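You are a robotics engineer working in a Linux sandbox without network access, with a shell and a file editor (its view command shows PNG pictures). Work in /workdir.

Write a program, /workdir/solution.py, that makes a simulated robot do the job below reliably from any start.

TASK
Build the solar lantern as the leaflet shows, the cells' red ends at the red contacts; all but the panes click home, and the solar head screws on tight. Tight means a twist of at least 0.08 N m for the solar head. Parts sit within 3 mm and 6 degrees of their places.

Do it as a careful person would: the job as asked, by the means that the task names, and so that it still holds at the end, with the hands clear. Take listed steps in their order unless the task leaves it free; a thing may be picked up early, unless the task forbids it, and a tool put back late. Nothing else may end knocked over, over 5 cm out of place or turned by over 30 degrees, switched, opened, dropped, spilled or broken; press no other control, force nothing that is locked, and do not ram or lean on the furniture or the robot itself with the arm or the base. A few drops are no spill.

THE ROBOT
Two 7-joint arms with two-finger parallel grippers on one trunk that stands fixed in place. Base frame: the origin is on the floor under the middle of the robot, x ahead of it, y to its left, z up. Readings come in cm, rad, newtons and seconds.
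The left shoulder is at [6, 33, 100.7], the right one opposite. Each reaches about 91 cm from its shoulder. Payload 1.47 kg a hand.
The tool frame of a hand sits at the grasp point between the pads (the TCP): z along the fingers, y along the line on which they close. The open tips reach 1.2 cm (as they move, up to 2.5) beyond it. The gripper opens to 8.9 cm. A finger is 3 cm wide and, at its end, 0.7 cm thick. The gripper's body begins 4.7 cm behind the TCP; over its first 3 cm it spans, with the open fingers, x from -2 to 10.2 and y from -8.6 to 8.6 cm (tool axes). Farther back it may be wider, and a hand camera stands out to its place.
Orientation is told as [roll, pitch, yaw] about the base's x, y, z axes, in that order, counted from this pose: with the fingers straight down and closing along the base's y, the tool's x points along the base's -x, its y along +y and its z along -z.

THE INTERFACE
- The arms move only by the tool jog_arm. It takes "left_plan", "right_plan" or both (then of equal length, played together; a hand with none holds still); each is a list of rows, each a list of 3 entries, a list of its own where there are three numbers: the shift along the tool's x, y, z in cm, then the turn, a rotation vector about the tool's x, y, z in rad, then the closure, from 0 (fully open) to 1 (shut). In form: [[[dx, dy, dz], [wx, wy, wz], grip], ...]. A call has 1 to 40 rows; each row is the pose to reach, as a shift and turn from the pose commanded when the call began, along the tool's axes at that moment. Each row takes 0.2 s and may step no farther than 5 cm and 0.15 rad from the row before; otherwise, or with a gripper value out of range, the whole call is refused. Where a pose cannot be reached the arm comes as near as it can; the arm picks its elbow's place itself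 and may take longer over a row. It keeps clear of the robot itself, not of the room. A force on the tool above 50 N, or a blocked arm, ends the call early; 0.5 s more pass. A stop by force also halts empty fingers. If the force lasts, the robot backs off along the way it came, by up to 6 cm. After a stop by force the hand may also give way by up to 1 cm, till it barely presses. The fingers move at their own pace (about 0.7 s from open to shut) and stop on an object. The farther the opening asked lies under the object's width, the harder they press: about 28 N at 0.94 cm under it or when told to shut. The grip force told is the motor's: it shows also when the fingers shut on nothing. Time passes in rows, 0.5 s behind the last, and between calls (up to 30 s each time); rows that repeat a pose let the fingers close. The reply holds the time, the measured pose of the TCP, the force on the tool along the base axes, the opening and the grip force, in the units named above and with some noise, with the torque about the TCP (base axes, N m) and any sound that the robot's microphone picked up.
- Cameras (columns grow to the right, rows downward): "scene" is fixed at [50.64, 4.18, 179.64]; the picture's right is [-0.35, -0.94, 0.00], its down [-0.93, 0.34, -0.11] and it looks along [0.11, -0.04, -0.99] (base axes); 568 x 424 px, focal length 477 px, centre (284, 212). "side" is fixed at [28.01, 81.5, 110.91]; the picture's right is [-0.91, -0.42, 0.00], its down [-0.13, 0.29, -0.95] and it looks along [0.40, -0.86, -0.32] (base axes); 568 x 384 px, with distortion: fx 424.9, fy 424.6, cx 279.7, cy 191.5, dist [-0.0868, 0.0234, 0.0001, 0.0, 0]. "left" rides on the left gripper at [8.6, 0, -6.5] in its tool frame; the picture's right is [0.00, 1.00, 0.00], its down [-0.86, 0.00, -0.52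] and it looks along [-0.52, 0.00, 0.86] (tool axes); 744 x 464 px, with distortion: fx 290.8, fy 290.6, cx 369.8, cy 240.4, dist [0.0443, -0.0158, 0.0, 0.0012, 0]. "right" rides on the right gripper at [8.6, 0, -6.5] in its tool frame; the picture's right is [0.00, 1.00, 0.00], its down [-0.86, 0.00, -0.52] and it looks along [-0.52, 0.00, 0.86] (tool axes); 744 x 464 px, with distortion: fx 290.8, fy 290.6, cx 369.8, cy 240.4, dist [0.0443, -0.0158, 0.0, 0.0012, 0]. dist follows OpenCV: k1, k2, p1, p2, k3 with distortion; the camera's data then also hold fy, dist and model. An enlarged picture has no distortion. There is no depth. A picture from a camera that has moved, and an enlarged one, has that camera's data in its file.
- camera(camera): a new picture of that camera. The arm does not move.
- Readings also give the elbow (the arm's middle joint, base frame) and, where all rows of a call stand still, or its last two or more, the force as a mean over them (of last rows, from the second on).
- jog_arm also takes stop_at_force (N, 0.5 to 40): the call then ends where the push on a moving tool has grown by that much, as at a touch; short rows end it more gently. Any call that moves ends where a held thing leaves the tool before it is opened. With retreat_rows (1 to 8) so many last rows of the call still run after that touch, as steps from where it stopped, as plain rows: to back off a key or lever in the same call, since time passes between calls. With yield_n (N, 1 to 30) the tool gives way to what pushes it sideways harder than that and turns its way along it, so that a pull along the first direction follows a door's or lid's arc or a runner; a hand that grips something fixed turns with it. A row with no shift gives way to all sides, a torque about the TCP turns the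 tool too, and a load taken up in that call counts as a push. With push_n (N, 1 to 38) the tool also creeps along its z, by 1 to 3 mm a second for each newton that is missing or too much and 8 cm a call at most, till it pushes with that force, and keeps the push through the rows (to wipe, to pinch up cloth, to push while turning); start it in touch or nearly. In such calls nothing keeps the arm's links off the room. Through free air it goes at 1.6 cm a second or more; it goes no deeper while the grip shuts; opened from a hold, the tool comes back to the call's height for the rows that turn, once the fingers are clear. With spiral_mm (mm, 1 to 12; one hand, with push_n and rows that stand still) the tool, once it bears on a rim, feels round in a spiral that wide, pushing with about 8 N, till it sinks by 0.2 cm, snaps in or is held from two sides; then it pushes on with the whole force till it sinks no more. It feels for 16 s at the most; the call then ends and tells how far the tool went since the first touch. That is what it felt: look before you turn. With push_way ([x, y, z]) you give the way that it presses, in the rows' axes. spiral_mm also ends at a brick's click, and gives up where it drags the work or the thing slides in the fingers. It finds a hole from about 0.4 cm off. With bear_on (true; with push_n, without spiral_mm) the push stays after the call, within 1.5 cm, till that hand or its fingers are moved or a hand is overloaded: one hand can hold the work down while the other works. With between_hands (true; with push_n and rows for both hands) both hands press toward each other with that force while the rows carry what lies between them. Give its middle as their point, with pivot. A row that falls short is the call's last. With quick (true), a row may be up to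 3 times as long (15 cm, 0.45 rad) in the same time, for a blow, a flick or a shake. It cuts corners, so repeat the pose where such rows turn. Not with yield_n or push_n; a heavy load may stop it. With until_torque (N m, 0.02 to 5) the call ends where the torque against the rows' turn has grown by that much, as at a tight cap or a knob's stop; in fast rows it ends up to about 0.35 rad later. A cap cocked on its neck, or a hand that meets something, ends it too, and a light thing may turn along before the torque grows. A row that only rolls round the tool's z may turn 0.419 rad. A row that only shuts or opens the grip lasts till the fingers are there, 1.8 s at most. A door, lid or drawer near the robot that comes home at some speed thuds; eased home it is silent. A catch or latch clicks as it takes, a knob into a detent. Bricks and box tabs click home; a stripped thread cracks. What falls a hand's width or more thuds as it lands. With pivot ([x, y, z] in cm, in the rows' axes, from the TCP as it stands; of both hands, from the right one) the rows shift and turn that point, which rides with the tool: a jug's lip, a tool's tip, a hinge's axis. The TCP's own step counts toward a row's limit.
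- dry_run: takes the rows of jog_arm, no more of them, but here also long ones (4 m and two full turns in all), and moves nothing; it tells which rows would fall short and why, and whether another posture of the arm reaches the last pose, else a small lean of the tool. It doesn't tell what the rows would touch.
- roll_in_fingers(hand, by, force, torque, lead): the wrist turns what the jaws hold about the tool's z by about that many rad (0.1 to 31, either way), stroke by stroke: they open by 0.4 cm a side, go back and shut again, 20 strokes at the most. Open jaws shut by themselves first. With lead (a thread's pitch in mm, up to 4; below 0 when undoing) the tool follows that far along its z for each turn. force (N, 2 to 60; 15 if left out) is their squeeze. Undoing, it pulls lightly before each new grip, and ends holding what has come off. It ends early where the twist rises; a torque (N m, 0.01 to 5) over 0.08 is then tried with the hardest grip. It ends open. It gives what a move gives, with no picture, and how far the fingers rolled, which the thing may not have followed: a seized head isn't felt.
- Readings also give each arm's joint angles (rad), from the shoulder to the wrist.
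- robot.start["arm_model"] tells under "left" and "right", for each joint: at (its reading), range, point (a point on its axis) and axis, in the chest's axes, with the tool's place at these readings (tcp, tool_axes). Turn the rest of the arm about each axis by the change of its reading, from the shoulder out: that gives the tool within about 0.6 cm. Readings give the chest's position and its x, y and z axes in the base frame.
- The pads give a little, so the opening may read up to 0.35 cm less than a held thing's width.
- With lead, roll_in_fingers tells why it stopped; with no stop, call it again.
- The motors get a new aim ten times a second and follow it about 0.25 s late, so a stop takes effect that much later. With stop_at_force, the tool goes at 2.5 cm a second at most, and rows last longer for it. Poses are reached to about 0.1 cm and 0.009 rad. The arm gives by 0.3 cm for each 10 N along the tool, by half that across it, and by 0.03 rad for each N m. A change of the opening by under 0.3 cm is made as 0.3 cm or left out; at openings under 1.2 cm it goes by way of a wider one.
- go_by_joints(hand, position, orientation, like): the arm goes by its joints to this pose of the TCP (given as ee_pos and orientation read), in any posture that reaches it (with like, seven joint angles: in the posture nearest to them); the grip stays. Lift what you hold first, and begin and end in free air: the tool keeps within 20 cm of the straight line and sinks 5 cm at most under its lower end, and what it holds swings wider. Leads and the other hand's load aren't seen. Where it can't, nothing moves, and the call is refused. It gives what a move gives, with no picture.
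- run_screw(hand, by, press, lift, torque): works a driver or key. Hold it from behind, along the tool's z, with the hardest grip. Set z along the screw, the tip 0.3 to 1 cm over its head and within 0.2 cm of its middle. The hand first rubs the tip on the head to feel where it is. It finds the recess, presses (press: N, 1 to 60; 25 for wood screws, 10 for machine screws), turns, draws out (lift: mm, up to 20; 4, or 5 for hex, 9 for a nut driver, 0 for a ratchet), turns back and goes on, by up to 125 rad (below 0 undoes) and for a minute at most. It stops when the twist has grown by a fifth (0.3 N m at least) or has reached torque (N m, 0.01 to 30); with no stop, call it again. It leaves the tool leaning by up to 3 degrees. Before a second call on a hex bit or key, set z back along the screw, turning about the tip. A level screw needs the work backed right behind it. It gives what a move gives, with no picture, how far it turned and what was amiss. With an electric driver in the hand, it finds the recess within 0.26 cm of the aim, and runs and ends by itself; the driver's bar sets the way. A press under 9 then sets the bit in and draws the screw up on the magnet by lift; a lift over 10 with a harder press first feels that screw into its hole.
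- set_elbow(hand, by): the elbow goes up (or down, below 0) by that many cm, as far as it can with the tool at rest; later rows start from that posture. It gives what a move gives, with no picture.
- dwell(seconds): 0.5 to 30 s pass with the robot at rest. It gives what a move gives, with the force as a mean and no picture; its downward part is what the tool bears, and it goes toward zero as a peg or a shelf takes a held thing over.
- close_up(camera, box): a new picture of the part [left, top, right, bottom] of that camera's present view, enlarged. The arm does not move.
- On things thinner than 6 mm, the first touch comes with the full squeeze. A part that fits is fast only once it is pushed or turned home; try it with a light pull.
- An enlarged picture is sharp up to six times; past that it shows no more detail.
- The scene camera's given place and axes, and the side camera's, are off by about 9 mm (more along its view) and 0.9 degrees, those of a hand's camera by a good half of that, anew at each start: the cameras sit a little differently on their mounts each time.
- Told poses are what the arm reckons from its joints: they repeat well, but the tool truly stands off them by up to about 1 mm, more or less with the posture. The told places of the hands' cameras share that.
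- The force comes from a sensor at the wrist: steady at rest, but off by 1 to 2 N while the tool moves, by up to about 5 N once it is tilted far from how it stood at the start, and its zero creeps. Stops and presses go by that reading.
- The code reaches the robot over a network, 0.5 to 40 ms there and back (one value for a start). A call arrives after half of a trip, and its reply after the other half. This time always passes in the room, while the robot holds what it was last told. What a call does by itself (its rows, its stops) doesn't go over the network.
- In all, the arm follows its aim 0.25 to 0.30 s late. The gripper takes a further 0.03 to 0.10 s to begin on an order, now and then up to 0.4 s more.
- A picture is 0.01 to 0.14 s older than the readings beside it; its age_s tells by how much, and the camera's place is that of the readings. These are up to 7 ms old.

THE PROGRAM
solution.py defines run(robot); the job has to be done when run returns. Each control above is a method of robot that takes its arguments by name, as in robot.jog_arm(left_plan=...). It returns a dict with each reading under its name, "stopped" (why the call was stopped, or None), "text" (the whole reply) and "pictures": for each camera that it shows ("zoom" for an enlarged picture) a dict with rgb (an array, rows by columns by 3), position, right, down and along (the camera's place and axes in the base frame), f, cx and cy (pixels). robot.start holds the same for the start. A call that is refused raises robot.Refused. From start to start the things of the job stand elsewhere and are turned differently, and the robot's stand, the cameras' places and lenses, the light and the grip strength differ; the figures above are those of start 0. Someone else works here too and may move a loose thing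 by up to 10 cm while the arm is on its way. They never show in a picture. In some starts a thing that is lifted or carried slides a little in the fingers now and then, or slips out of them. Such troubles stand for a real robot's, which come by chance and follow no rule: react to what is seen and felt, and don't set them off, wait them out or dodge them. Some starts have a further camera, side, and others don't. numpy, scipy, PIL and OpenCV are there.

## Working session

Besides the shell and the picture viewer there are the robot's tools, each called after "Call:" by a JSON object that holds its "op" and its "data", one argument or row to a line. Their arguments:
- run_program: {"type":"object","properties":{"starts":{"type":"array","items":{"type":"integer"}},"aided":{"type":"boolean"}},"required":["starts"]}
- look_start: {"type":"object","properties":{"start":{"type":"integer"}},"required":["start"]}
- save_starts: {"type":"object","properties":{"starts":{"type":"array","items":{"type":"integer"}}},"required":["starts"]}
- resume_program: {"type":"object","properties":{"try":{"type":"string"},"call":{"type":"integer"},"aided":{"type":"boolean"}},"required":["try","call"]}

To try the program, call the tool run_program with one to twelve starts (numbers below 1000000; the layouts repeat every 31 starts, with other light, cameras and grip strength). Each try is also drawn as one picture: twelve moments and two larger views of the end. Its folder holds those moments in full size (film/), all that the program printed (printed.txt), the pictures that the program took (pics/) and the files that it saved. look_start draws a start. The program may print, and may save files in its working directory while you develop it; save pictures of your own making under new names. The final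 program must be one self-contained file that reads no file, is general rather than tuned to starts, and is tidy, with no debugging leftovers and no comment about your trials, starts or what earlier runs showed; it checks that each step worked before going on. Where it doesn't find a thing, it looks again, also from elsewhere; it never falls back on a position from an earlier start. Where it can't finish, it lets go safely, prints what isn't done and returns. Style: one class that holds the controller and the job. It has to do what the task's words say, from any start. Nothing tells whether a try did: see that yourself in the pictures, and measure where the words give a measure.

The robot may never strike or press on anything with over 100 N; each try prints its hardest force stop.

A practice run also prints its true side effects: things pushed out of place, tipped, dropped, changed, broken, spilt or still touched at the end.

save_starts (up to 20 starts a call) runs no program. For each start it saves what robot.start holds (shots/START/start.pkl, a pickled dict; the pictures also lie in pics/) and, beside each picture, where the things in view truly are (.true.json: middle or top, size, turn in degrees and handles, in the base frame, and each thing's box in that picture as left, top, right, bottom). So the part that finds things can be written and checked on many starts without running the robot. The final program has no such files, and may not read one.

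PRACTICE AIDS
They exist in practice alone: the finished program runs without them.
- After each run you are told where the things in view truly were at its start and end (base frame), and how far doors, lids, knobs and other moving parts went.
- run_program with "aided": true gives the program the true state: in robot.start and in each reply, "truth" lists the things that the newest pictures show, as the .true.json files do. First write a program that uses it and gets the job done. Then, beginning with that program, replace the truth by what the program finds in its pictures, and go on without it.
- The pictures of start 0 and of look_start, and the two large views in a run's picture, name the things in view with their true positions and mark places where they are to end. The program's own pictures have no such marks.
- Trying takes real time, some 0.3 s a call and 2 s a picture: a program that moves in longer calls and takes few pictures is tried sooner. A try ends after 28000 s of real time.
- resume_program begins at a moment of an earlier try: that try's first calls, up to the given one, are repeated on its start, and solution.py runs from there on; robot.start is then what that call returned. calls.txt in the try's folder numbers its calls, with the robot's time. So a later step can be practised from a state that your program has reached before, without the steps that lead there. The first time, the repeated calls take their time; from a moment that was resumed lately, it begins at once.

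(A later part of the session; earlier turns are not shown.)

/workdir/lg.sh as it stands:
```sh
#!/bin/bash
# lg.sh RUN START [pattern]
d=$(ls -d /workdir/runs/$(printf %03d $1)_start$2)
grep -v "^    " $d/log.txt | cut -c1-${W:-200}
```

```bash
cd /workdir && cat src/b_models.py src/c_control.py
```

```text
# ------------------------------------------------------------------ the parts

DECK = 3.6
UPRIGHT = np.eye(4)
LYING = turn(y=PI / 2)


def base_model():
    """The base: its foot on z = 0, the red contacts on +x."""
    solids = [block([(6.4, 6.4, 0), (6.4, 6.4, 0.78), (5.68, 5.68, 1.24)]), box(3.83, 3.83, 0, 1.6)]
    for k in range(4):
        solids += [carry(turn(z=k * PI / 2), wall) for wall in (box(0.885, 4.05, 0, DECK, 4.715), box(0.225, 5.6, 0, DECK, 5.375))]
    for side in (1, -1):
        solids.append(box(0.205, 3.83, 1.6, 3.27, side * 3.625))
        for bay in (1.6, -1.6):
            solids.append(box(0.36, 0.66, 1.6, 2.8, side * 2.98, bay))
            solids += [box(0.19, 0.15, 1.6, 2.32, side * 2.1, bay + y) for y in (0.9, -0.9)]
    return wire_model(solids)


def post_model():
    """A tenon, and on it a core with four ribs that leave grooves for the panes."""
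    solids = [block([(0.36, 0.36, 0), (0.5, 0.5, 0.25), (0.5, 0.5, 1.6)]),
              block([(0.4, 0.4, 1.6), (0.4, 0.4, 11.78), (0.28, 0.28, 12.1)])]
    solids += [block([(0.295, 0.295, 1.6), (0.295, 0.295, 11.77), (0.16, 0.16, 12.09)], x, y)
               for x in (0.505, -0.505) for y in (0.505, -0.505)]
    return wire_model(solids)


def pane_model():
    """Dark bars in a clear sheet."""
    bars = [box(3.68, 0.17, low, high) for low, high in ((0.3, 0.8), (4.95, 5.25), (9.4, 9.9))] + [box(0.15, 0.17, 0.8, 9.4)]
    return wire_model(bars, clear=[block([(3.84, 0.15, 0), (4.1, 0.15, 0.26), (4.1, 0.15, 9.94), (3.84, 0.15, 10.2)])])


def fixture_model(half_x, half_y, height, slots, slot_size):
    """A wooden block with slots in its top."""
    return wire_model([box(half_x, half_y, 0, height)], [closed(block([(*slot_size, height + 0.002)], *slot[:2, 3])) for slot in slots])


def pinch(z, width, ways, deep, tilt, y=0.0, first=0.0, cost=0.0, floor=0.25, drop=0.0, slide=0.0):
    """A way to hold a part: the point between the pads and the part's width there.

    It can be taken in so many directions round its z, from the first on. The tips go deep past that point, but keep
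    floor over the table. At the seat the tool may lean by tilt, and it lets go drop over it.
    A smooth part may sink between the pads by slide and still be held.
    """
    return SimpleNamespace(point=(0, y, z), width=width, angles=first + np.arange(ways) * 2 * PI / ways, deep=deep, tilt=tilt,
                           cost=cost, floor=floor, drop=drop, slide=slide)


def describe(name, model, colour, turns, marks=(), rests=(UPRIGHT,), slots=(), **handling):
    """A kind of thing.

    It looks the same after so many turns about its z (0: it is round). marks are a colour and the solid that has it;
    rests are the ways that it lies on a table, the usual one first. A fixture holds parts in its slots. A part has
    pinches; it waits lead over its seat, and bears snap over it before it clicks home.
    """
    return SimpleNamespace(name=name, model=model, colour=colour, turns=turns, rests=rests, slots=slots,
                           box=cuboid(*np.c_[model.corners.min(0), model.corners.max(0)]),
                           marks=[(mark, planes_of(solid)) for mark, solid in marks], **handling)


BY_FACES = pinch(8.7, 0.34, 2, 1.4, 0.45, slide=2.4)
BY_EDGES = [pinch(z, 8.2, 2, 0.22, 1.6, first=PI / 2, cost=5, floor=-0.08, drop=4.0) for z in (1.0, 5.1, 9.2)]
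BASE = describe('base', base_model(), 'dark', 4, [('other', box(3.8, 3.8, 0, 4))],
                pinches=[pinch(2.9, 1.77, 2, 1.0, 0.8, y) for y in (4.715, -4.715)])
CELL = describe('cell', wire_model([lathe([(0.65, -2.5), (0.7, -2.45), (0.7, 2.35), (0.65, 2.4)])], lines=[closed(lathe([(0.702, 1.2)]))]),
                'green', 0, [('red', box(1, 1, 1.2, 3))], [LYING], pinches=[pinch(0, 1.4, 2, 0.42, 0.1)], lead=2.8, snap=0.5)
COVER = describe('battery cover', wire_model([block([(3.65, 3.65, 0), (3.75, 3.75, 0.1), (3.75, 3.75, 0.3)]),
                                              lathe([(1.1, 0.3), (1.1, 1.75), (0.95, 1.9)])]), 'white', 4,
                 pinches=[pinch(1.2, 2.2, 16, 0.65, 0.3)], lead=1.4, snap=0.25)
CANDLE = describe('candle', wire_model([lathe([(1.7, 0), (1.7, 4.8), (1.5, 5.0)]), lathe([(0.19, 5.0), (0.55, 5.7), (0.1, 7.1)])]),
                  'white', 0, [('warm', box(1, 1, 5.05, 8))], [LYING, UPRIGHT],
                  pinches=[pinch(3.0, 3.4, 32, 1.4, 0.85)] + [pinch(z, 3.4, 32, 0.7, 0.85, cost=3) for z in (1.2, 3.8)], lead=2.5, snap=1.0)
POST = describe('post', post_model(), 'dark', 4, rests=[LYING], lead=2.3, snap=0.7,
                pinches=[pinch(z, 1.6, 4, 1.2, 0.85, cost=10.6 - z) for z in (10.6, 8.0, 5.5, 3.0)] +
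                [pinch(12.0, 1.6, 4, 0.5, 0.85, cost=8), pinch(0.3, 1.0, 4, 0.5, -1, cost=9)])
PANE = describe('pane', pane_model(), 'dark', 2, rests=[turn(x=PI / 2)], pinches=[BY_FACES, *BY_EDGES], lead=13.2, snap=0)
ROOF = describe('roof', wire_model([block([(6, 6, 0), (6, 6, 1.25), (2.3, 2.3, 3.8)]), lathe([(2, 3.8), (2, 5.83), (1.85, 6)])]),
                'dark', 4, pinches=[pinch(5.0, 4.0, 12, 0.9, 0.2)], lead=1.9, snap=0.6)
HEAD = describe('solar head', wire_model([lathe([(2.7, 0), (2.7, 2), (2.5, 2.2)])]), 'warm', 0, [('blue', lathe([(1.9, 1.5), (1.9, 3)]))],
                [UPRIGHT, LYING], pinches=[pinch(1.2, 5.4, 16, 0.85, 0.0)], lead=2.7, snap=0.9)
REST = describe('cell rest', wire_model([box(3.6, 4.2, 0, 0.8)]), 'warm', 2, [('any', box(2.8, 3.1, 0, 1))])
POST_SLOTS = [shift(x, 0, 0.6) for x in (-7.2, -2.4, 2.4, 7.2)]
PANE_SLOTS = [shift(0, y, 0.5) for y in (-6.6, -2.2, 2.2, 6.6)]
HOLDER = describe('post holder', fixture_model(10, 2.8, 2.2, POST_SLOTS, (0.57, 0.57)), 'warm', 2, slots=POST_SLOTS, holds=POST)
RACK = describe('pane rack', fixture_model(5.45, 8.91, 2.57, PANE_SLOTS, (4.24, 0.22)), 'warm', 2, slots=PANE_SLOTS, holds=PANE)


def end_for_end(kind):
    """The move, in a thing's frame, that swaps its ends."""
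    return shift(z=2 * kind.box[2, 3]) @ turn(x=PI)


def reversals(pose):
    """The poses in which a post lies the other way round: with its ends, or with its ribs, where they were."""
    return [pose @ shift(z=tenon) @ end_for_end(POST) for tenon in (0, 1.6)]


def likenesses(kind, steps):
    """The moves, in a thing's frame, after which it looks the same; a round thing is turned in so many steps."""
    count, ends = kind.turns or steps, [UPRIGHT] + [end_for_end(kind)] * (kind is PANE)
    return [end @ turn(z=2 * PI * k / count) for end in ends for k in range(count)]


PASSED = {'cell': ('base', 'cell'), 'candle': ('battery cover',), 'solar head': ('roof',)}
STEPS = [(CELL, [shift(0, y, 2.3) @ LYING for y in (1.6, -1.6)]),
         (COVER, [shift(z=3.28)]),
         (CANDLE, [shift(z=3.58)]),
         (POST, [turn(z=k * PI / 2) @ shift(4.6, 4.6, 2.0) for k in range(4)]),
         (PANE, [turn(z=k * PI / 2) @ shift(0, 4.6, DECK) for k in range(4)]),
         (ROOF, [shift(z=13.1)]),
         (HEAD, [shift(z=17.9)])]


class Mishap(Exception):
    """A step did not go as planned."""


@dataclasses.dataclass(eq=False)
class Thing:
    """Something on the table or in a hand."""
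    kind: SimpleNamespace
    pose: np.ndarray
    home: 'Thing' = None  # the fixture that it came in
    stowed: bool = False  # whether it is in that fixture
    askew: bool = False  # whether it has fallen and does not rest flat on the table
    seat: np.ndarray = None  # its pose in the base, once it is built in
    grip: np.ndarray = None  # its pose in the tool, while it is held
    aim: np.ndarray = None  # the seat that it was last taken to
    hold: SimpleNamespace = None  # the pinch by which it is held


class LanternBuilder:
    """The controller of the two arms, and the job."""

    def __init__(self, robot):
        self.robot = robot
        self.reply = robot.start
        self.closure = dict.fromkeys(HANDS, 0.0)
        self.mount_error = dict.fromkeys(HANDS, np.eye(4))
        self.pad_offsets = {hand: [0.0] for hand in HANDS}
        self.sights = []
        self.heard = ''
        self.table = 74.0
        self.front = None
        self.room = []
        self.unknown = [cuboid((25, 110), (-70, 70), (0, self.table + 15))]
        self.things = []
        self.base = None
        self.load = None
        self.lost = None
        self.snags = []
        self.active = None

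    # -------------------------------------------------------------- readings

    def call(self, control, **arguments):
        try:
            self.reply = {**self.reply, **getattr(self.robot, control)(**arguments)}
        except self.robot.Refused as refusal:
            raise Mishap(str(refusal)) from refusal
        self.heard += ''.join(line for line in self.reply['text'].splitlines() if line.startswith('heard'))
        return self.reply

    def reading(self, hand, name):
        return np.array(self.reply[f'{hand}_{name}'], float)

    def tool(self, hand):
        pose = shift(*self.reading(hand, 'ee_pos'))
        pose[:3, :3] = Rotation.from_euler('xyz', self.reading(hand, 'orientation')).as_matrix()
        return pose @ DOWN

    def opening(self, hand):
        return round(float(self.reading(hand, 'grip_width')), 2)

    def holds(self, hand):
        return self.load is not None and hand == self.active

    # -------------------------------------------------------------- kinematics

    def shoulder(self, hand):
        return np.add(self.robot.start['chest position'], self.robot.start['arm_model'][hand]['point'][0])

    def arm(self, hand, angles):
        """The tool's pose and the joints' points and axes at these joint angles."""
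        model = self.robot.start['arm_model'][hand]
        rotation, origin = np.eye(3), np.array(self.robot.start['chest position'], float)
        points, axes = np.array(model['point']), unit(np.array(model['axis']))
        for k, change in enumerate(angles - np.array(model['at'])):
            joint = cv2.Rodrigues(axes[k] * change)[0]
            moved = rotation @ (points[k] - joint @ points[k])
            points[k], axes[k] = rotation @ points[k] + origin, rotation @ axes[k]
            rotation, origin = rotation @ joint, origin + moved
        pose = shift(*(rotation @ model['tcp'] + origin))
        pose[:3, :3] = rotation @ np.array(model['tool_axes']).T
        return pose, points, axes

    def posture(self, hand, pose):
        """Joint angles for the pose with the elbow straight up, or None where the arm would be near a limit."""
        wrist = carry(pose, [0, 0, -24.7]) - self.shoulder(hand)
        if np.linalg.norm(wrist) > 73:
            return None
        angles = np.array([math.atan2(wrist[1], wrist[0]) * self.robot.start['arm_model'][hand]['axis'][0][2], 0.3, 0, 1.7, 0, 1.0, 0])
        at, _, axes = self.arm(hand, angles)
        angles[6] = heading(inverse(at) @ pose) * (axes[6] @ at[:3, 2])
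        free = [0, 1, 3, 4, 5, 6]
        for _ in range(20):
            at, points, axes = self.arm(hand, angles)
            error = np.r_[(pose[:3, 3] - at[:3, 3]) / 30, cv2.Rodrigues(pose[:3, :3] @ at[:3, :3].T)[0].ravel()]
            if np.abs(error).max() < 5e-4:
                angles[6] = wrap(angles[6])
                roomy = 0.62 < angles[3] < 2.9 and 0.2 < angles[5] < 2.7 and abs(angles[4]) < 2.4 and abs(angles[6]) < 2.9
                return angles if roomy else None
            jacobian = np.vstack([np.cross(axes, at[:3, 3] - points).T / 30, axes.T])[:, free]
            change = jacobian.T @ np.linalg.solve(jacobian @ jacobian.T + 1e-3 * np.eye(6), error)
            angles[free] += change * min(1.0, 0.5 / np.abs(change).max())
        return None

    def body(self, hand, angles, opening):
        """The tool's pose, and boxes round the hand, the forearm and the elbow."""
        pose, points, axes = self.arm(hand, angles)
        forearm, elbow = limb(points[5], points[3], axes[5], 11), limb(points[3], points[2], axes[3], 12.5)
        return pose, np.concatenate([pose @ hand_boxes(opening), [forearm, elbow]])

    def obstacles(self, hand, without=(), parked=True):
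        """Boxes round the room, the things on the table and the other arm, be it parked or where it is."""
        other = OTHER[hand]
        angles = self.posture(other, PARK[other]) if parked else self.reading(other, 'joint angles')
        return np.array([*self.room, *self.unknown, *self.body(other, angles, WIDEST)[1], *self.boxes(without)])

    def boxes(self, without=()):
        return [thing.pose @ thing.kind.box for thing in self.others(without)]

    # -------------------------------------------------------------- motion

    def jog(self, hand, steps, **options):
        """Plays steps (shift and rotation vector in the tool's axes) as rows; gives the reason of a stop, if any."""
        rows = [[list(map(float, six[:3])), list(map(float, six[3:])), self.closure[hand]] for six in steps]
        return self.call('jog_arm', **{f'{hand}_plan': rows}, **options)['stopped']

    def glide(self, hand, goal, pace=3.0, **options):
        """Goes straight to the goal, by pace cm a row at most; gives the reason of a stop, if any."""
        change = six_of(inverse(self.tool(hand)) @ goal)
        return self.jog(hand, [change * share for share in eased(min(rows_for(change, pace), 39))], **options)

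    def move(self, hand, goal, pace=3.0, **options):
        stopped = self.glide(hand, goal, pace, **options)
        if stopped:
            raise Mishap(stopped)

    def rise(self, hand, height):
        self.move(hand, shift(z=height) @ self.tool(hand), 1.5)

    def swing(self, hand, pose, angles, splits=2):
        """Goes to the pose by the joints, in two halves if it is refused in one go."""
        try:
            stopped = self.call('go_by_joints', hand=hand, position=pose[:3, 3].tolist(), like=angles.tolist(),
                                orientation=Rotation.from_matrix((pose @ DOWN)[:3, :3]).as_euler('xyz').tolist())['stopped']
        except Mishap:
            if not splits:
                raise
            self.note('split swing', self.reading(hand, 'joint angles'), angles)
            halfway = (self.reading(hand, 'joint angles') + angles) / 2
            self.swing(hand, self.arm(hand, halfway)[0], halfway, splits - 1)
            return self.swing(hand, pose, angles, splits - 1)
        if stopped:
            raise Mishap(stopped)

    def bear(self, hand, angles):
        """Carries the load gently along the way that the joints would take to these angles, beginning with the elbow up."""
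        if abs(self.reading(hand, 'joint angles')[2]) > 0.3:
            self.call('set_elbow', hand=hand, by=15)
        start = self.reading(hand, 'joint angles')
        offset = six_of(inverse(self.arm(hand, start)[0]) @ self.tool(hand))

        def way(shares):
            return [self.arm(hand, start + (angles - start) * share)[0] @ step(offset * (1 - share)) for share in shares]

        samples = way(np.linspace(0, 1, 11))
        shares = eased(10 * max(rows_for(six_of(inverse(a) @ b), CARRYING_PACE) for a, b in zip(samples, samples[1:])))
        for stretch in np.array_split(shares, math.ceil(len(shares) / 30)):
            stopped = self.jog(hand, [six_of(inverse(self.tool(hand)) @ pose) for pose in way(stretch)])
            if stopped:
                raise Mishap(stopped)

    def fingers(self, hand, opening):
        self.closure[hand] = float(np.clip(1 - opening / WIDEST, 0, 1))
        self.jog(hand, [np.zeros(6)] * 2)

    def route(self, hand, goal):
        """The lowest clear way to the goal: the poses after rising and before sinking, and the posture for the second."""
        opening, load = self.opening(hand), self.load if self.holds(hand) else None
        carried = np.array([load.grip @ load.kind.box] if load else np.zeros((0, 4, 4)))
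        sunk = shift(z=load.hold.slide if load else 0) @ carried
        obstacles = self.obstacles(hand, [load], parked=False)
        ends = [(self.tool(hand), self.reading(hand, 'joint angles')), (goal, self.posture(hand, goal))]
        allowance = max(0.0, 0.8 - clearance(self.body(hand, ends[0][1], opening)[1][-2:], obstacles))

        def gap(angles):
            """The least clearance; links that begin in a tight spot may stay as near as they are."""
            pose, boxes = self.body(hand, angles, opening)
            return min(clearance(np.concatenate([boxes[:-2], pose @ carried, pose @ sunk]), obstacles), clearance(boxes[-2:], obstacles) + allowance)

        def clear(first, last, margin):
            count = math.ceil(np.abs(last - first) @ (35, 35, 20, 20, 10, 12, 5) + 1e-6)
            near = gap(first) - 0.25, gap(last) - 0.25
            return all(gap(first + (last - first) * k / count) > min(margin, near[0] + 0.2 * k, near[1] + 0.2 * (count - k))
                       for k in range(1, count))

        @functools.cache
        def station(end, margin, height, pull):
            """The pose and posture over an end, drawn toward the shoulder by pull for each cm of lift; None if they are blocked."""
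            pose, below = ends[end]
            lift = max(0.0, self.table + height - bounds(pose @ np.concatenate([hand_boxes(opening), carried]))[0][:, 2].min())
            pose = shift(*unit((self.shoulder(hand) - pose[:3, 3])[:2]) * pull * lift, lift) @ pose
            angles = self.posture(hand, pose) if lift else below
            least = margin / 3 if end else min(margin / 3, gap(below) - 0.01 + (gap(below) < 0))
            return (pose, angles) if angles is not None and gap(angles) > least and clear(below, angles, 0) else None

        pulls = sorted(itertools.product((0, 0.4, 0.8, -0.4), repeat=2), key=lambda pair: np.abs(pair).sum())
        for margin, height, pair in itertools.product((1.5, 0.5), np.arange(7.5, 48, 2.5), pulls) if ends[1][1] is not None else ():
            up, over = (station(end, margin, height, pull) for end, pull in enumerate(pair))
            if up and over and clear(up[1], over[1], margin):
                return up[0], *over
        raise Mishap('there is no clear way for the arm')

    def convey(self, hand, goal):
        """Takes the hand to the goal over whatever is in the way."""
        up, over, angles = self.route(hand, goal)
        if np.linalg.norm((up - self.tool(hand))[:3, 3]) > 0.1:
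            self.move(hand, up)
        if self.holds(hand):
            self.bear(hand, angles)
        else:
            self.swing(hand, over, angles)
        if np.linalg.norm((over - goal)[:3, 3]) > 0.1:
            self.move(hand, goal, stop_at_force=8)

    def park(self, hand):
        if np.abs(self.tool(hand) - PARK[hand]).max() > 0.5:
            self.convey(hand, PARK[hand])

    def travel(self, hand, goal):
        """Parks the other hand, then takes this one to the goal."""
        self.park(OTHER[hand])
        if self.load is None:
            self.active = hand
        self.convey(hand, goal)

    # -------------------------------------------------------------- pictures

    def look(self, hand, points=None, margin=1.0):
        """A picture of the hand's camera, enlarged to the points with a margin in cm."""
        lens = self.robot.start['pictures'][hand]
        size = np.array(lens['rgb'].shape[1::-1], float)
        low, high = np.zeros(2), size
        if points is not None:
            local = carry(inverse(self.tool(hand) @ MOUNT @ self.mount_error[hand]), points)
            depth = np.maximum(local[:, 2:], 2.0)
            slopes = np.clip(np.vstack([(local[:, :2] - margin) / depth, (local[:, :2] + margin) / depth]), -1.3, 1.3)
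            square = (slopes ** 2).sum(1, keepdims=True)
            pixels = slopes * (1 + lens['dist'][0] * square + lens['dist'][1] * square ** 2) * lens['f'] + (lens['cx'], lens['cy'])
            low, high = np.clip(pixels.min(0), 0, size), np.clip(pixels.max(0), 0, size)
            span = size * np.clip(((high - low) / size).max(), 1 / 6, 1)
            low = np.clip((low + high - span) / 2, 0, size - span)
            high = low + span
        picture = self.call('close_up', camera=hand, box=[round(v) for v in (*low, *high)])['pictures']['zoom']
        opening = self.load.hold.width + 0.2 if self.holds(hand) else self.opening(hand)
        return make_view(picture, hand, self.tool(hand) @ MOUNT, self.mount_error[hand], opening, self.table)

    def viewpoint(self, hand, point, distance, ways, parked=True):
        """A pose from which the hand's camera points at the point from that far: the first of the ways (bearing,
        outward tilt and yaw of the tool) that is within reach and clear, or None."""
        obstacles = self.obstacles(hand, [self.load] if parked else [], parked)
        for bearing, tilt, yaw in ways:
            pose = turn(z=bearing) @ turn(y=-tilt) @ turn(z=yaw) @ DOWN
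            pose[:3, 3] = point - carry(pose @ MOUNT, unit(np.array([0, -0.15, 1])) * distance)
            angles = self.posture(hand, pose)
            if angles is not None and clearance(self.body(hand, angles, WIDEST)[1], obstacles) > (1.5 if parked else 2.9):
                return pose
        return None

    def bearing(self, hand, point):
        return math.atan2(*(point - self.shoulder(hand))[1::-1])

    def gaze(self, hand, point, distance, yaws):
        """Points the hand's camera at the point, with the tool as upright as the arm allows; tells whether it could."""
        pose = self.viewpoint(hand, point, distance, itertools.product([self.bearing(hand, point)], np.arange(0, 1.0, 0.15), yaws))
        if pose is not None:
            self.travel(hand, pose)
        return pose is not None

    def side_views(self, pane):
        """The picture, if it can be had, that the free hand takes of the lantern and of the face of a pane in or over it.

        The camera's pose is corrected so that the picture agrees with where the lantern is known to be.
        """
        hand, point = OTHER[self.active], pane.pose[:3, 3]
        bearings = [self.bearing(hand, point) + swing for swing in (0, 0.3, -0.3, 0.6, -0.6, 0.9, -0.9)]
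        ways = [(bearing, tilt, 0) for bearing in bearings for tilt in (0.6, 0.45, 0.75) if abs(math.sin(bearing - heading(pane.pose))) > 0.55]
        if np.abs(self.tool(hand) - PARK[hand]).max() < 0.5:
            pose = self.viewpoint(hand, point, 36, ways, parked=False)
            if pose is None:
                return []
            self.convey(hand, pose)
        view = self.look(hand, self.outline(pane, self.base), 1.5)
        view.blockers.append(([planes_of(solid) for solid in finger_solids(self.opening(self.active), 0.15)], self.tool(self.active)))
        seen = self.fit(view, self.base, [0.4, 0.4, 0.4, 0.004, 0.004, 0.004])
        if seen is None:
            return []
        view.pose = self.base.pose @ inverse(seen) @ view.pose
        return [view]
```

```bash
cd /workdir && cat src/d_see.py; cat dev/s9.py; cat dev/full.py; cat mk.sh
```

```text
    # -------------------------------------------------------------- knowing where things are

    def add(self, kind, pose=UPRIGHT, home=None):
        self.things.append(Thing(kind, pose, home, home is not None))
        return self.things[-1]

    def lantern(self):
        return [thing for thing in self.things if thing.seat is not None]

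    def in_lantern(self, thing, pose):
        """Tells whether a loose thing in that pose lies in or on the lantern."""
        return thing is not self.base and clearance(pose[None] @ thing.kind.box, self.base.pose[None] @ cuboid((-5.6, 5.6), (-5.6, 5.6), (0, 25))) < 0

    def carried_by(self, thing):
        """The thing and all that is built into it or stands in it."""
        if thing is self.base:
            return self.lantern()
        return [other for other in self.things if other is thing or other.stowed and other.home is thing]

    def update(self, thing, pose):
        change = pose @ inverse(thing.pose)
        for member in self.carried_by(thing):
            member.pose = change @ member.pose

    def others(self, without):
        return [thing for thing in self.things if thing not in without]

    def blockers(self, around, without=()):
        """The solids of the things near a pose, which may hide it."""
        return [(thing.kind.model.solids, thing.pose) for thing in self.others(without) if np.linalg.norm((thing.pose - around)[:2, 3]) < 22]

    def model_of(self, members):
        """One wire model of several things, in the frame of the first."""
        return assembled([(member.kind.model, inverse(members[0].pose) @ member.pose) for member in members])

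    def find(self, views, thing, region, floor=0.0):
        """Where in the region, that high over the table, the pictures may show a thing: scores and poses, the best first."""
        kind, members = thing.kind, self.carried_by(thing)
        model, obstacles = self.model_of(members), self.others(members + [thing.home] * (kind is CELL))
        bare = [masked(view, [(other.kind.model.corners, other.pose) for other in obstacles], 0) for view in views]
        found = []
        for rest in kind.rests:
            lie = shift(z=self.table + floor) @ resting(kind, rest)
            reach = np.maximum(np.ptp(carry(lie, kind.model.corners), axis=0)[:2] / 8, 1.0)
            for colours, pose in likely_poses(bare, kind, lie, region, self.room + [other.pose @ other.kind.box for other in obstacles]):
                frame = pose @ inverse(lie) @ shift(z=self.table)
                pose, support = refit(views, model, pose, frame, [*reach, 0.01, 0.001, 0.001, 0.2], self.blockers(pose, members))
                self.note('    cand', kind.name, pose[:3, 3], support, colours)
                found.append((support + colours, toward_panel(views, pose) if kind is HEAD else pose))
        return sorted(found, key=lambda each: -each[0])

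    def wide_view(self, hand):
        """A picture of all that the hand's camera sees, with the fingers out of the way if they are empty."""
        if self.closure[hand] > 0 and not self.holds(hand):
            self.fingers(hand, WIDEST)
        return self.look(hand)

    def peer(self, point, yaws):
        """A picture of the table round a point, by the nearer hand that is free; as a list, empty if none can be had."""
        for hand in sorted(HANDS, key=lambda hand: abs(point[1] - self.shoulder(hand)[1])):
            with contextlib.suppress(Mishap):
                if not self.holds(hand) and self.gaze(hand, np.r_[point[:2], self.table], 36, yaws):
                    return [self.wide_view(hand)]
        return []

    def locate(self, views, thing, region, floor=0.0):
        """Puts a thing where the pictures show it, after a closer look if they leave a doubt; tells whether it was found."""
        found = self.find(views, thing, region, floor) if views else []
        sure = found[:1] if found and found[0][0] > 0.3 + max([0.8] + [score for score, _ in found[1:]]) else []
        for score, pose in found[:3]:
            if not sure and score > 0.6:
                point = (pose @ thing.kind.box)[:2, 3]
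                close = self.peer(point, (PI, 2.2, -2.2))
                sure = [each for each in self.find(close, thing, (point - 5, point + 5), floor) if each[0] > 1.0] if close else []
        if sure:
            pose, turns = sure[0][1], thing.kind.turns if sure[0][1][2, 2] > 0.9 else 0
            alike = [pose @ turn(z=2 * PI * k / turns) for k in range(turns)] or [pose]
            self.update(thing, min(alike, key=lambda each: np.abs(each - thing.pose)[:3, :3].sum()))
        return bool(sure)

    def overview(self, offset):
        """Pictures of the table, two by each hand."""
        views = []
        for hand, side in zip(HANDS, (1, -1)):
            for x, tilt in ((48, 0.3), (66, 0.6)):
                with contextlib.suppress(Mishap):
                    self.travel(hand, shift(x - abs(offset) / 2, side * (21 - offset), self.table + 33) @ turn(y=-tilt) @ turn(z=PI) @ DOWN)
                    views.append(self.wide_view(hand))
        return views

    def search(self, views, kind, floor=0.0):
        """Finds a new thing, with what stands in it, in the pictures of the table, taking more of them from elsewhere if need be."""
        thing = self.add(kind)
        for slot in kind.slots:
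            self.add(kind.holds, slot, thing)
        for offset in (None, 12, -6):
            if offset is not None:
                views += self.overview(offset)
            if any(self.locate(some, thing, WORKSPACE, floor) for some in ([[view] for view in views[:-5:-1]] if kind is BASE else [views[-4:]])):
                return thing
        raise Mishap(f'the {kind.name} is not to be seen')

    def survey(self):
        """Finds the base, calibrates the cameras on it, then finds the room's edges and all other things."""
        self.things = []
        views = self.overview(0)
        self.front, self.room = room_layout(views, self.table)
        self.base = self.search(views, BASE)
        self.base.seat = np.eye(4)
        self.sights = self.sight_base()
        self.calibrate(0.15)
        for view in views:
            view.pose = view.told @ self.mount_error[view.hand]
        self.front, self.room = room_layout(views, self.table)
        for kind in (ROOF, RACK, HOLDER):
            self.search(views, kind)
        cells = [self.search(views, CELL, 0.5) for _ in range(2)]
        middle = np.mean([cell.pose[:3, 3] for cell in cells], axis=0)
        rest = self.add(REST, shift(*middle[:2], self.table) @ turn(z=heading(cells[0].pose, 2)))
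        for cell in cells:
            cell.home = rest
        for kind in (COVER, HEAD, CANDLE):
            self.search(views, kind)
        self.unknown = []

    def sight_base(self):
        """Looks at the base from several sides; gives for each picture the hand, its camera's told pose and the base's pose in that camera."""
        sights = []
        for hand in HANDS[::-1]:
            for yaw in (-0.7, -2.0, 2.0, 0.7):
                if self.gaze(hand, self.base.pose[:3, 3] + (0, 0, 2), 38, [yaw]):
                    view = self.look(hand, [self.base.pose[:3, 3] + (0, 0, 2)], 10)
                    pose, support = refit([view], BASE.model, self.base.pose, self.base.pose, [1.8, 1.8, 1.2, 0.03, 0.03, 0.08])
                    if not sights:
                        pose = toward_contacts(view, pose)
                        self.base.pose = self.base.pose @ turn(z=heading(inverse(self.base.pose) @ pose))
                        pose, support = refit([view], BASE.model, pose, pose, [0.5, 0.5, 0.5, 0.03, 0.03, 0.03])
                    if support > 0.5:
                        sights.append((hand, view.told, inverse(view.pose) @ pose))
        if min(sum(sight[0] == hand for sight in sights) for hand in HANDS) < 2:
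            raise Mishap('the base is not seen well enough to calibrate the cameras')
        return sights

    def calibrate(self, doubt):
        """Works out how the cameras sit, where the base is and how high the table, which is known within the doubt."""
        guess = shift(*self.base.pose[:2, 3], self.table) @ turn(z=heading(self.base.pose))

        def misfit(values):
            errors, base = dict(zip(HANDS, values[:12].reshape(2, 6))), guess @ step(values[12:])
            return np.concatenate([six_of(inverse(base) @ told @ step(errors[hand]) @ seen) / (0.04, 0.04, 0.05, 0.005, 0.005, 0.003)
                                   for hand, told, seen in self.sights] +
                                  [error / (0.5, 0.5, 0.5, 0.01, 0.01, 0.01) for error in errors.values()] +
                                  [values[14:17] / (doubt, 0.002, 0.002)])

        values = optimize.least_squares(misfit, optimize.least_squares(misfit, np.zeros(18)).x, loss='soft_l1').x
        self.mount_error = dict(zip(HANDS, map(step, values[:12].reshape(2, 6))))
        self.base.pose = guess @ step(values[12:] * (1, 1, 1, 0, 0, 1))
        self.table = self.base.pose[2, 3]

    def feel_table(self):
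        """Touches a free spot of the table with the finger tips, and corrects the cameras and all heights by what it feels."""
        spots, inland, reach = self.table_spots()
        space = np.minimum(distance_from([*self.room, *self.boxes()], spots), inland)
        poses = [shift(*spots[k], self.table + tip_depth(0)) @ turn(z=yaw) @ DOWN
                 for k in np.argsort(0.1 * np.abs(reach['left'] - 50) - np.minimum(space, 5))[:100] for yaw in (PI, 2, -2)]
        obstacles = self.obstacles('left')
        pose = next((pose for pose in poses if self.strain('left', pose, HOVER, 0, obstacles) < 1.5), poses[0])
        self.fingers('left', 0)
        self.travel('left', shift(z=HOVER) @ pose)
        self.move('left', shift(z=1.2) @ pose, 0.5, stop_at_force=5)
        if not self.glide('left', shift(z=-1.2) @ pose, 0.1, stop_at_force=2.5):
            raise Mishap('the table is not felt where it was seen')
        change = self.tool('left')[2, 3] - pose[2, 3]
        self.table += change
        for thing in self.things:
            thing.pose = shift(z=change) @ thing.pose
        self.calibrate(0.003)
        self.note('  TABLE', change, self.table, *[six_of(e) * [1, 1, 1, 100, 100, 100] for e in self.mount_error.values()], self.base.pose[:3, 3])
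        self.rise('left', HOVER)

    def fit(self, view, thing, spread, least=0.45):
        """The pose of a thing, with what is built into it, near where it should be; None if it is not there.

        A fallen post may turn out to lie the other way round.
        """
        members = self.lantern() if thing is self.base else [thing]
        centre = (thing.pose @ thing.kind.box)[:3, 3]
        frame = thing.pose if abs(thing.pose[2, 2]) > 0.9 else shift(*centre) @ turn(z=heading(thing.pose, 2))
        model, blockers = self.model_of(members), self.blockers(thing.pose, members)
        pose, support = refit([view], model, thing.pose, frame, spread, blockers)
        for guess in reversals(pose) if thing.kind is POST and not thing.stowed else ():
            swapped, borne_out = refit([view], model, guess, frame, spread, blockers)
            if borne_out > support + 0.04:
                pose, support = swapped, borne_out
        return pose if support > least else None

    def confirm(self, view, thing, spread):
        """Updates a thing's pose from a picture; it counts as lost if it is not there."""
        pose = self.fit(view, thing, spread)
        if pose is None:
            self.lost = thing
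            raise Mishap(f'the {thing.kind.name} is not where it was')
        self.update(thing, pose)

    def shows_lantern(self, view):
        """Tells whether enough of the lantern is in sight to judge by; the roof can hide nearly all of it."""
        members = self.lantern()
        blockers = self.blockers(self.base.pose, members) + view.blockers
        return len(seen_edges(view, self.model_of(members), self.base.pose, blockers)) > 40

    def look_at_load(self, *others):
        hand, load = self.active, self.load
        self.update(load, self.tool(hand) @ load.grip)
        return self.look(hand, self.outline(load, *others), 1.2)

    def pinches(self, width):
        """Tells whether the opening fits a part of that width."""
        return -min(0.45, width - 0.08) < self.opening(self.active) - width < 0.25

    def check_grip(self, slipping=False):
        """A part that no longer sits between the pads is lost, somewhere under the hand; if it still hangs there, it is put down."""
        load = self.load
        if slipping or not self.pinches(load.hold.width):
            self.update(load, self.tool(self.active) @ load.grip)
            if self.opening(self.active) > 0.04:
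                self.put_down()
            self.update(load, shift(z=self.table - self.outline(load)[:, 2].min()) @ load.pose)
            self.load, self.lost = None, load
            raise Mishap(f'the {load.kind.name} has slipped in the hand')

    def confirm_load(self, views):
        """Fits the part in the hand, which may have slid between the pads or left them.

        Across the pads a pane shows too little of itself; there it lies where the hand's other parts were seen to lie.
        """
        self.check_grip()
        load, tool = self.load, self.tool(self.active)
        frame, blockers = tool @ shift(z=tip_depth(load.hold.width) - 0.7), self.blockers(tool, self.carried_by(load))
        across = np.array([1, 0.001, 1, 0.001, 1, 0.001] if load.hold is BY_FACES else [1] * 6)
        pose, support = refit(views, load.kind.model, tool @ load.grip, frame, across * [0.1, 0.08, 0.06, 0.01, 0.005, 0.02], blockers)
        if load.hold is not BY_FACES or len(views) > 1:
            for sunk in (0, 1.9) if load.kind in (POST, PANE) else (0,):
                guess = tool @ shift(z=sunk) @ load.grip
                slid, borne_out = refit(views, load.kind.model, guess, frame, across * [1.2, 0.08, 1.2, 0.015, 0.2, 0.03], blockers)
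                if borne_out > support + 0.06:
                    pose, support = slid, borne_out
        self.update(load, pose)
        load.grip = inverse(tool) @ pose
        if load.kind in (CELL, COVER, POST):
            self.pad_offsets[self.active].append(load.grip[1, 3])

    def likely_places(self, thing):
        """The free slots of a part's fixture and the seat that it was bound for; each with a spread and a name."""
        slots = thing.home.kind.slots if thing.home else ()
        places = [(thing.home.pose @ slot, [0.15, 0.15, 0.1, 0.04, 0.04, 0.03], 'stowed') for slot in slots]
        if thing.aim is not None:
            places.append((shift(z=thing.kind.snap) @ self.base.pose @ thing.aim, [0.2, 0.2, 0.8, 0.02, 0.02, 0.02], 'on its seat'))
        filled = [other.pose[:2, 3] for other in self.others([thing]) if other.kind is thing.kind]
        return [place for place in places if all(np.linalg.norm(place[0][:2, 3] - spot) > 1 for spot in filled)]

    def inspect(self, thing, point):
        """Looks at the table round a point from three sides, and finds the thing there; tells whether it did."""
        views = [view for yaws in ((1.2, 2.0, 0.6), (-1.2, -2.0, -0.6), (PI, 2.2, -2.2)) for view in self.peer(point, yaws)]
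        if views and thing is self.base and (pose := self.fit(views[-1], thing, TURNED, 0.6)) is not None:
            self.update(thing, pose)
            return True
        if len(views) < 2 or thing.kind in (BASE, HOLDER, RACK):
            return self.locate(views, thing, (point - 20, point + 20))
        if thing.kind in (POST, PANE) and self.fit(views[-1], thing.home, NUDGED) is None:
            self.locate(views, thing.home, (point - 25, point + 25))
        return self.recognise([over_table(view, self.front, self.room) for view in views], thing, point)

    def recognise(self, views, thing, point):
        """Finds a part near a point, be it flat on the table, in a likely place or askew on other things; tells whether it did."""
        kind, found = thing.kind, []
        tumbled, filling = tumbled_poses(views, kind, self.others([thing]), np.r_[point, self.table])
        flat = [(pose, [0.01, 0.01, 0.01, 0.001, 0.001, 0.001], 'flat') for _, pose in self.find(views, thing, (point - 20, point + 20))[:2]]
        guesses = flat + [(pose, [0.5, 0.5, 0.5, 0.12, 0.12, 0.2], 'askew') for pose in tumbled]
        if kind is POST:
            guesses += [(other, np.add(spread, (0, 0, 0.5, 0, 0, 0)), how) for pose, spread, how in guesses[:5] for other in reversals(pose)]
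            tops = [shift(*carry(pose, (0, 0, 6 + 4 * pose[2, 2]))) @ turn(z=heading(pose)) for pose in tumbled[:4] if abs(pose[2, 2]) > 0.9]
            guesses += [(top @ shift(z=-10), [0.5, 0.5, 0.8, 0.01, 0.01, 0.5], 'askew') for top in tops]
        for pose, spread, how in guesses + self.likely_places(thing):
            pose, support = refit(views, kind.model, pose, pose @ shift(*kind.box[:3, 3]), spread, self.blockers(pose, [thing]))
            possible = carry(pose, kind.model.corners)[:, 2].min() > self.table - 0.4 and clearance(pose[None] @ kind.box, np.array(self.room)) > -1
            if support > 0.5 and possible:
                likely = 0.05 * pose[2, 2] + 0.07 * (how == 'flat') if how in ('flat', 'askew') else 0.14
                found.append((support + 0.5 * filling(pose) + likely, pose, how))
            self.note('    any', kind.name, how, (pose @ kind.box)[:3, 3], pose[:3, 2], support, filling(pose))
        score, pose, how = max(found, key=lambda each: each[0], default=(0, None, None))
        if score < 0.85:
            return False
        if kind is HEAD:
            pose = toward_panel(views, pose)
        if pose[2, 2] < 0.9:
            up = sum(rest[2, :3] for rest in (UPRIGHT, *kind.rests))
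            pose = max((pose @ move for move in likenesses(kind, 360)), key=lambda alike: alike[2, :3] @ up)
        thing.pose, thing.stowed, thing.askew = pose, how == 'stowed', how in ('askew', 'on its seat')
        return True

    def seek(self, thing):
        """Finds a thing that is not where it should be: near there first, then all over the table."""
        thing.stowed = False
        if self.inspect(thing, (thing.pose @ thing.kind.box)[:2, 3]):
            return
        for offset in (0, 12):
            views = [over_table(view, self.front, self.room) for view in self.overview(offset)]
            for _, pose in self.find(views, thing, WORKSPACE)[:2]:
                if self.inspect(thing, (pose @ thing.kind.box)[:2, 3]):
                    return
        raise Mishap(f'the {thing.kind.name} is not to be seen')

    def review(self):
        """Looks over the table, and finds again whatever has left its place."""
        views = self.overview(0)
        for thing in self.others([self.load, *self.lantern()[1:]]):
            members = self.carried_by(thing)
            support = fine_fit(views, self.model_of(members), thing.pose, thing.pose, [0.1] * 3 + [0.01] * 3, self.blockers(thing.pose, members))[1]
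            self.note('  review', thing.kind.name, support)
            if support < 0.4 and not thing.stowed and thing.kind is not REST:
                self.locate(views, thing, WORKSPACE, 0.25 * (thing.kind is CELL))
RES=[('058_start1',0,186,353.2),('058_start4',1,336,643.3),('058_start13',0,182,346.7),('058_start14',1,269,525.1),('058_start17',4,398,808.7),('058_start8',2,325,663.1)]
def job(s):
    run,k,n,_=min(RES,key=lambda r:abs(r[3]-s.robot.start['clock']))
    c=pickle.load(open(f'/workdir/runs/{run}/cases.pkl','rb'))[k]
    s.restore(run,n,c['state']); t=s.things[c['thing']]
    s.seek(t); kind=t.kind; seats=[ss for kd,ss in STEPS if kd is kind][0]
    if FORCE: s.wipe_out(t); s.recover(1)
    for _ in range(len(seats) - sum(o.kind is kind for o in s.lantern())): s.persist(s.fit_part,kind,seats)
    s.withdraw(); print('done')
FORCE=False
def job(s): s.build()
#!/bin/bash
cd /workdir; cat src/[a-y]_*.py dev/xlib.py "$@" > solution.py; python3 -m py_compile solution.py
```

```bash
cd /workdir && ./lg.sh 066 247 | cut -c1-200 | head -90; cat dev/xlib.py
```

```text
import pickle, time, traceback, io
np.set_printoptions(precision=2, suppress=True, linewidth=220)
LOG = io.StringIO()
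def log(*a): print(*[round(float(x), 2) if isinstance(x, (float, np.floating)) else x for x in a], file=LOG)
_refit = refit
def refit(views, model, pose, frame, spread, blockers=()):
    p, q = _refit(views, model, pose, frame, spread, blockers)
    if X.who:
        log('      fit', X.who, [v.n for v in views], six_of(inverse(frame) @ p @ inverse(pose) @ frame), q)
        for v in views: FITS.append((v.n, X.who, p, q))
    return p, q
FITS = []
STATES = {}
CASES = []
import copy
KINDS = {k.name: k for k in (BASE, CELL, COVER, CANDLE, POST, PANE, ROOF, HEAD, REST, HOLDER, RACK)}
class X(LanternBuilder):
    who = None
    def __init__(s, robot):
        super().__init__(robot); s.truth = robot.start.get('truth'); s.views = []; s.n = 0
    def call(s, control, **a):
        s.n += 1
        r = super().call(control, **a)
        if r.get('truth'): s.truth = r['truth']
        if control != 'close_up':
            h = a.get('hand') or ('left' if 'left_plan' in a else 'right')
            extra = [l.replace('the force on the tool changed by as much as was asked; the commanded pose now lies on the row\'s line, as far along as the tool got','touch')[:300] for l in r['text'].splitlines() if not l.startswith(('clock', 'left_', 'right_', 'chest', 'left joints', 'right joints'))]
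            log('   ', s.n, f"{r['clock']:.0f}s", control[:4], h[0], np.array(r[h + '_ee_pos']), 'F', np.array(r[h + '_ft_force']).round(1), 'w', r[h + '_grip_width'], 'g', r[h + '_grasp_force'], 'j3', r[h + '_joint angles'][2], {k: v for k, v in a.items() if 'plan' not in k and k not in ('position', 'like', 'orientation', 'hand', 'push_way')} or '', extra or '')
        else: s.rgb = r['pictures']['zoom']['rgb']; s.n < 12 and log('zoomtext', r['text'][:200].replace('\n', '|'))
        return r
    def look(s, hand, pts=None, margin=1.):
        v = super().look(hand, pts, margin); v.n = len(s.views)
        s.views.append(dict(tag=f'c{s.n}', hand=hand, told=v.told, pose=v.pose, focal=v.focal, centre=v.centre, jpg=cv2.imencode('.jpg', s.rgb, [1, 96])[1], opening=s.opening(hand), truth=s.truth, things=s.world()['things']))
        return v
    def note(s, *a): log(' ', *a)
    def world(s): return dict(room=s.room, front=s.front, things=[(t.kind.name, t.pose, next((k for k, o in enumerate(s.things) if o is t.home and t.stowed), None)) for t in s.things])
    def fit(s, view, thing, *a, **k): X.who = thing.kind.name; return super().fit(view, thing, *a, **k)
    def find(s, *a, **k): X.who = None; return super().find(*a, **k)
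    def seek(s, t):
        log('  seek', t.kind.name, t.pose[:3, 3]); super().seek(t); c = (t.pose @ t.kind.box)[:3, 3]
        near = min(s.truth or [], key=lambda o: np.linalg.norm(c - o['centre']), default=None)
        log('  seek found', c, t.pose[:3, 2], 'stowed' * t.stowed, near and (near['name'], np.array(near['centre'])))
    def recognise(s, views, t, point):
        X.who = None; CASES.append(dict(ids=[v.n for v in views], thing=s.things.index(t), point=point, state=s.state(), truth=s.truth)); return super().recognise(views, t, point)
    def confirm_load(s, *a, **k): X.who = s.load.kind.name; return super().confirm_load(*a, **k)
    def survey(s):
        super().survey(); pickle.dump(s.world(), open('world.pkl', 'wb'))
        log('SURVEY', s.table, *[six_of(e) * [1, 1, 1, 100, 100, 100] for e in s.mount_error.values()], [(t.kind.name, t.pose[:2, 3]) for t in s.things if not t.stowed])
    def pick(s, plan):
        log('PICK', plan.thing.kind.name, plan.hand, 'call', s.n, plan.thing.pose[:3, 3], '->', plan.target[:3, 3], 'cost', plan.cost); return super().pick(plan)
    def persist(s, action, *a):
        STATES[s.n] = s.state(); log('STEP', s.n, action.__name__, a[0].name if a else ''); return super().persist(action, *a)
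    def state(s):
        ix = lambda t: None if t is None else s.things.index(t)
        return copy.deepcopy(dict(things=[(t.kind.name, t.pose, ix(t.home), t.stowed, t.seat, t.aim) for t in s.things], **{k: getattr(s, k) for k in ('closure', 'mount_error', 'pad_offsets', 'table', 'front', 'room', 'unknown', 'active', 'sights')}))
    def restore(s, run, n, S=None):
        S = dict(S or pickle.load(open(f'/workdir/runs/{run}/states.pkl', 'rb'))[n]); T = S.pop('things'); vars(s).update(S)
        s.things = [Thing(KINDS[k], p, None, st, seat=se, aim=a) for k, p, h, st, se, a in T]
        for t, r in zip(s.things, T): t.home = None if r[2] is None else s.things[r[2]]
        s.base = s.things[0]; s.n = n
        import json
        s.robot.start['pictures'] = {h: dict(json.load(open(f'/workdir/runs/{run}/pics/000_{h}.json')), rgb=np.zeros((464, 744, 3))) for h in HANDS}
    def dump(s):
        pickle.dump(STATES, open('states.pkl', 'wb')); pickle.dump(CASES, open('cases.pkl', 'wb'))
        pickle.dump(s.views, open('views.pkl', 'wb')); pickle.dump(FITS, open('fits.pkl', 'wb')); open('log.txt', 'w').write(LOG.getvalue())
def run(robot):
    s = X(robot)
    try: job(s)
    except Exception as e: log(traceback.format_exc()); print('EXC', repr(e)[:150])
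    finally: s.dump()ls: cannot access '/workdir/runs/054_start247': No such file or directory
grep: /log.txt: No such file or directory
```

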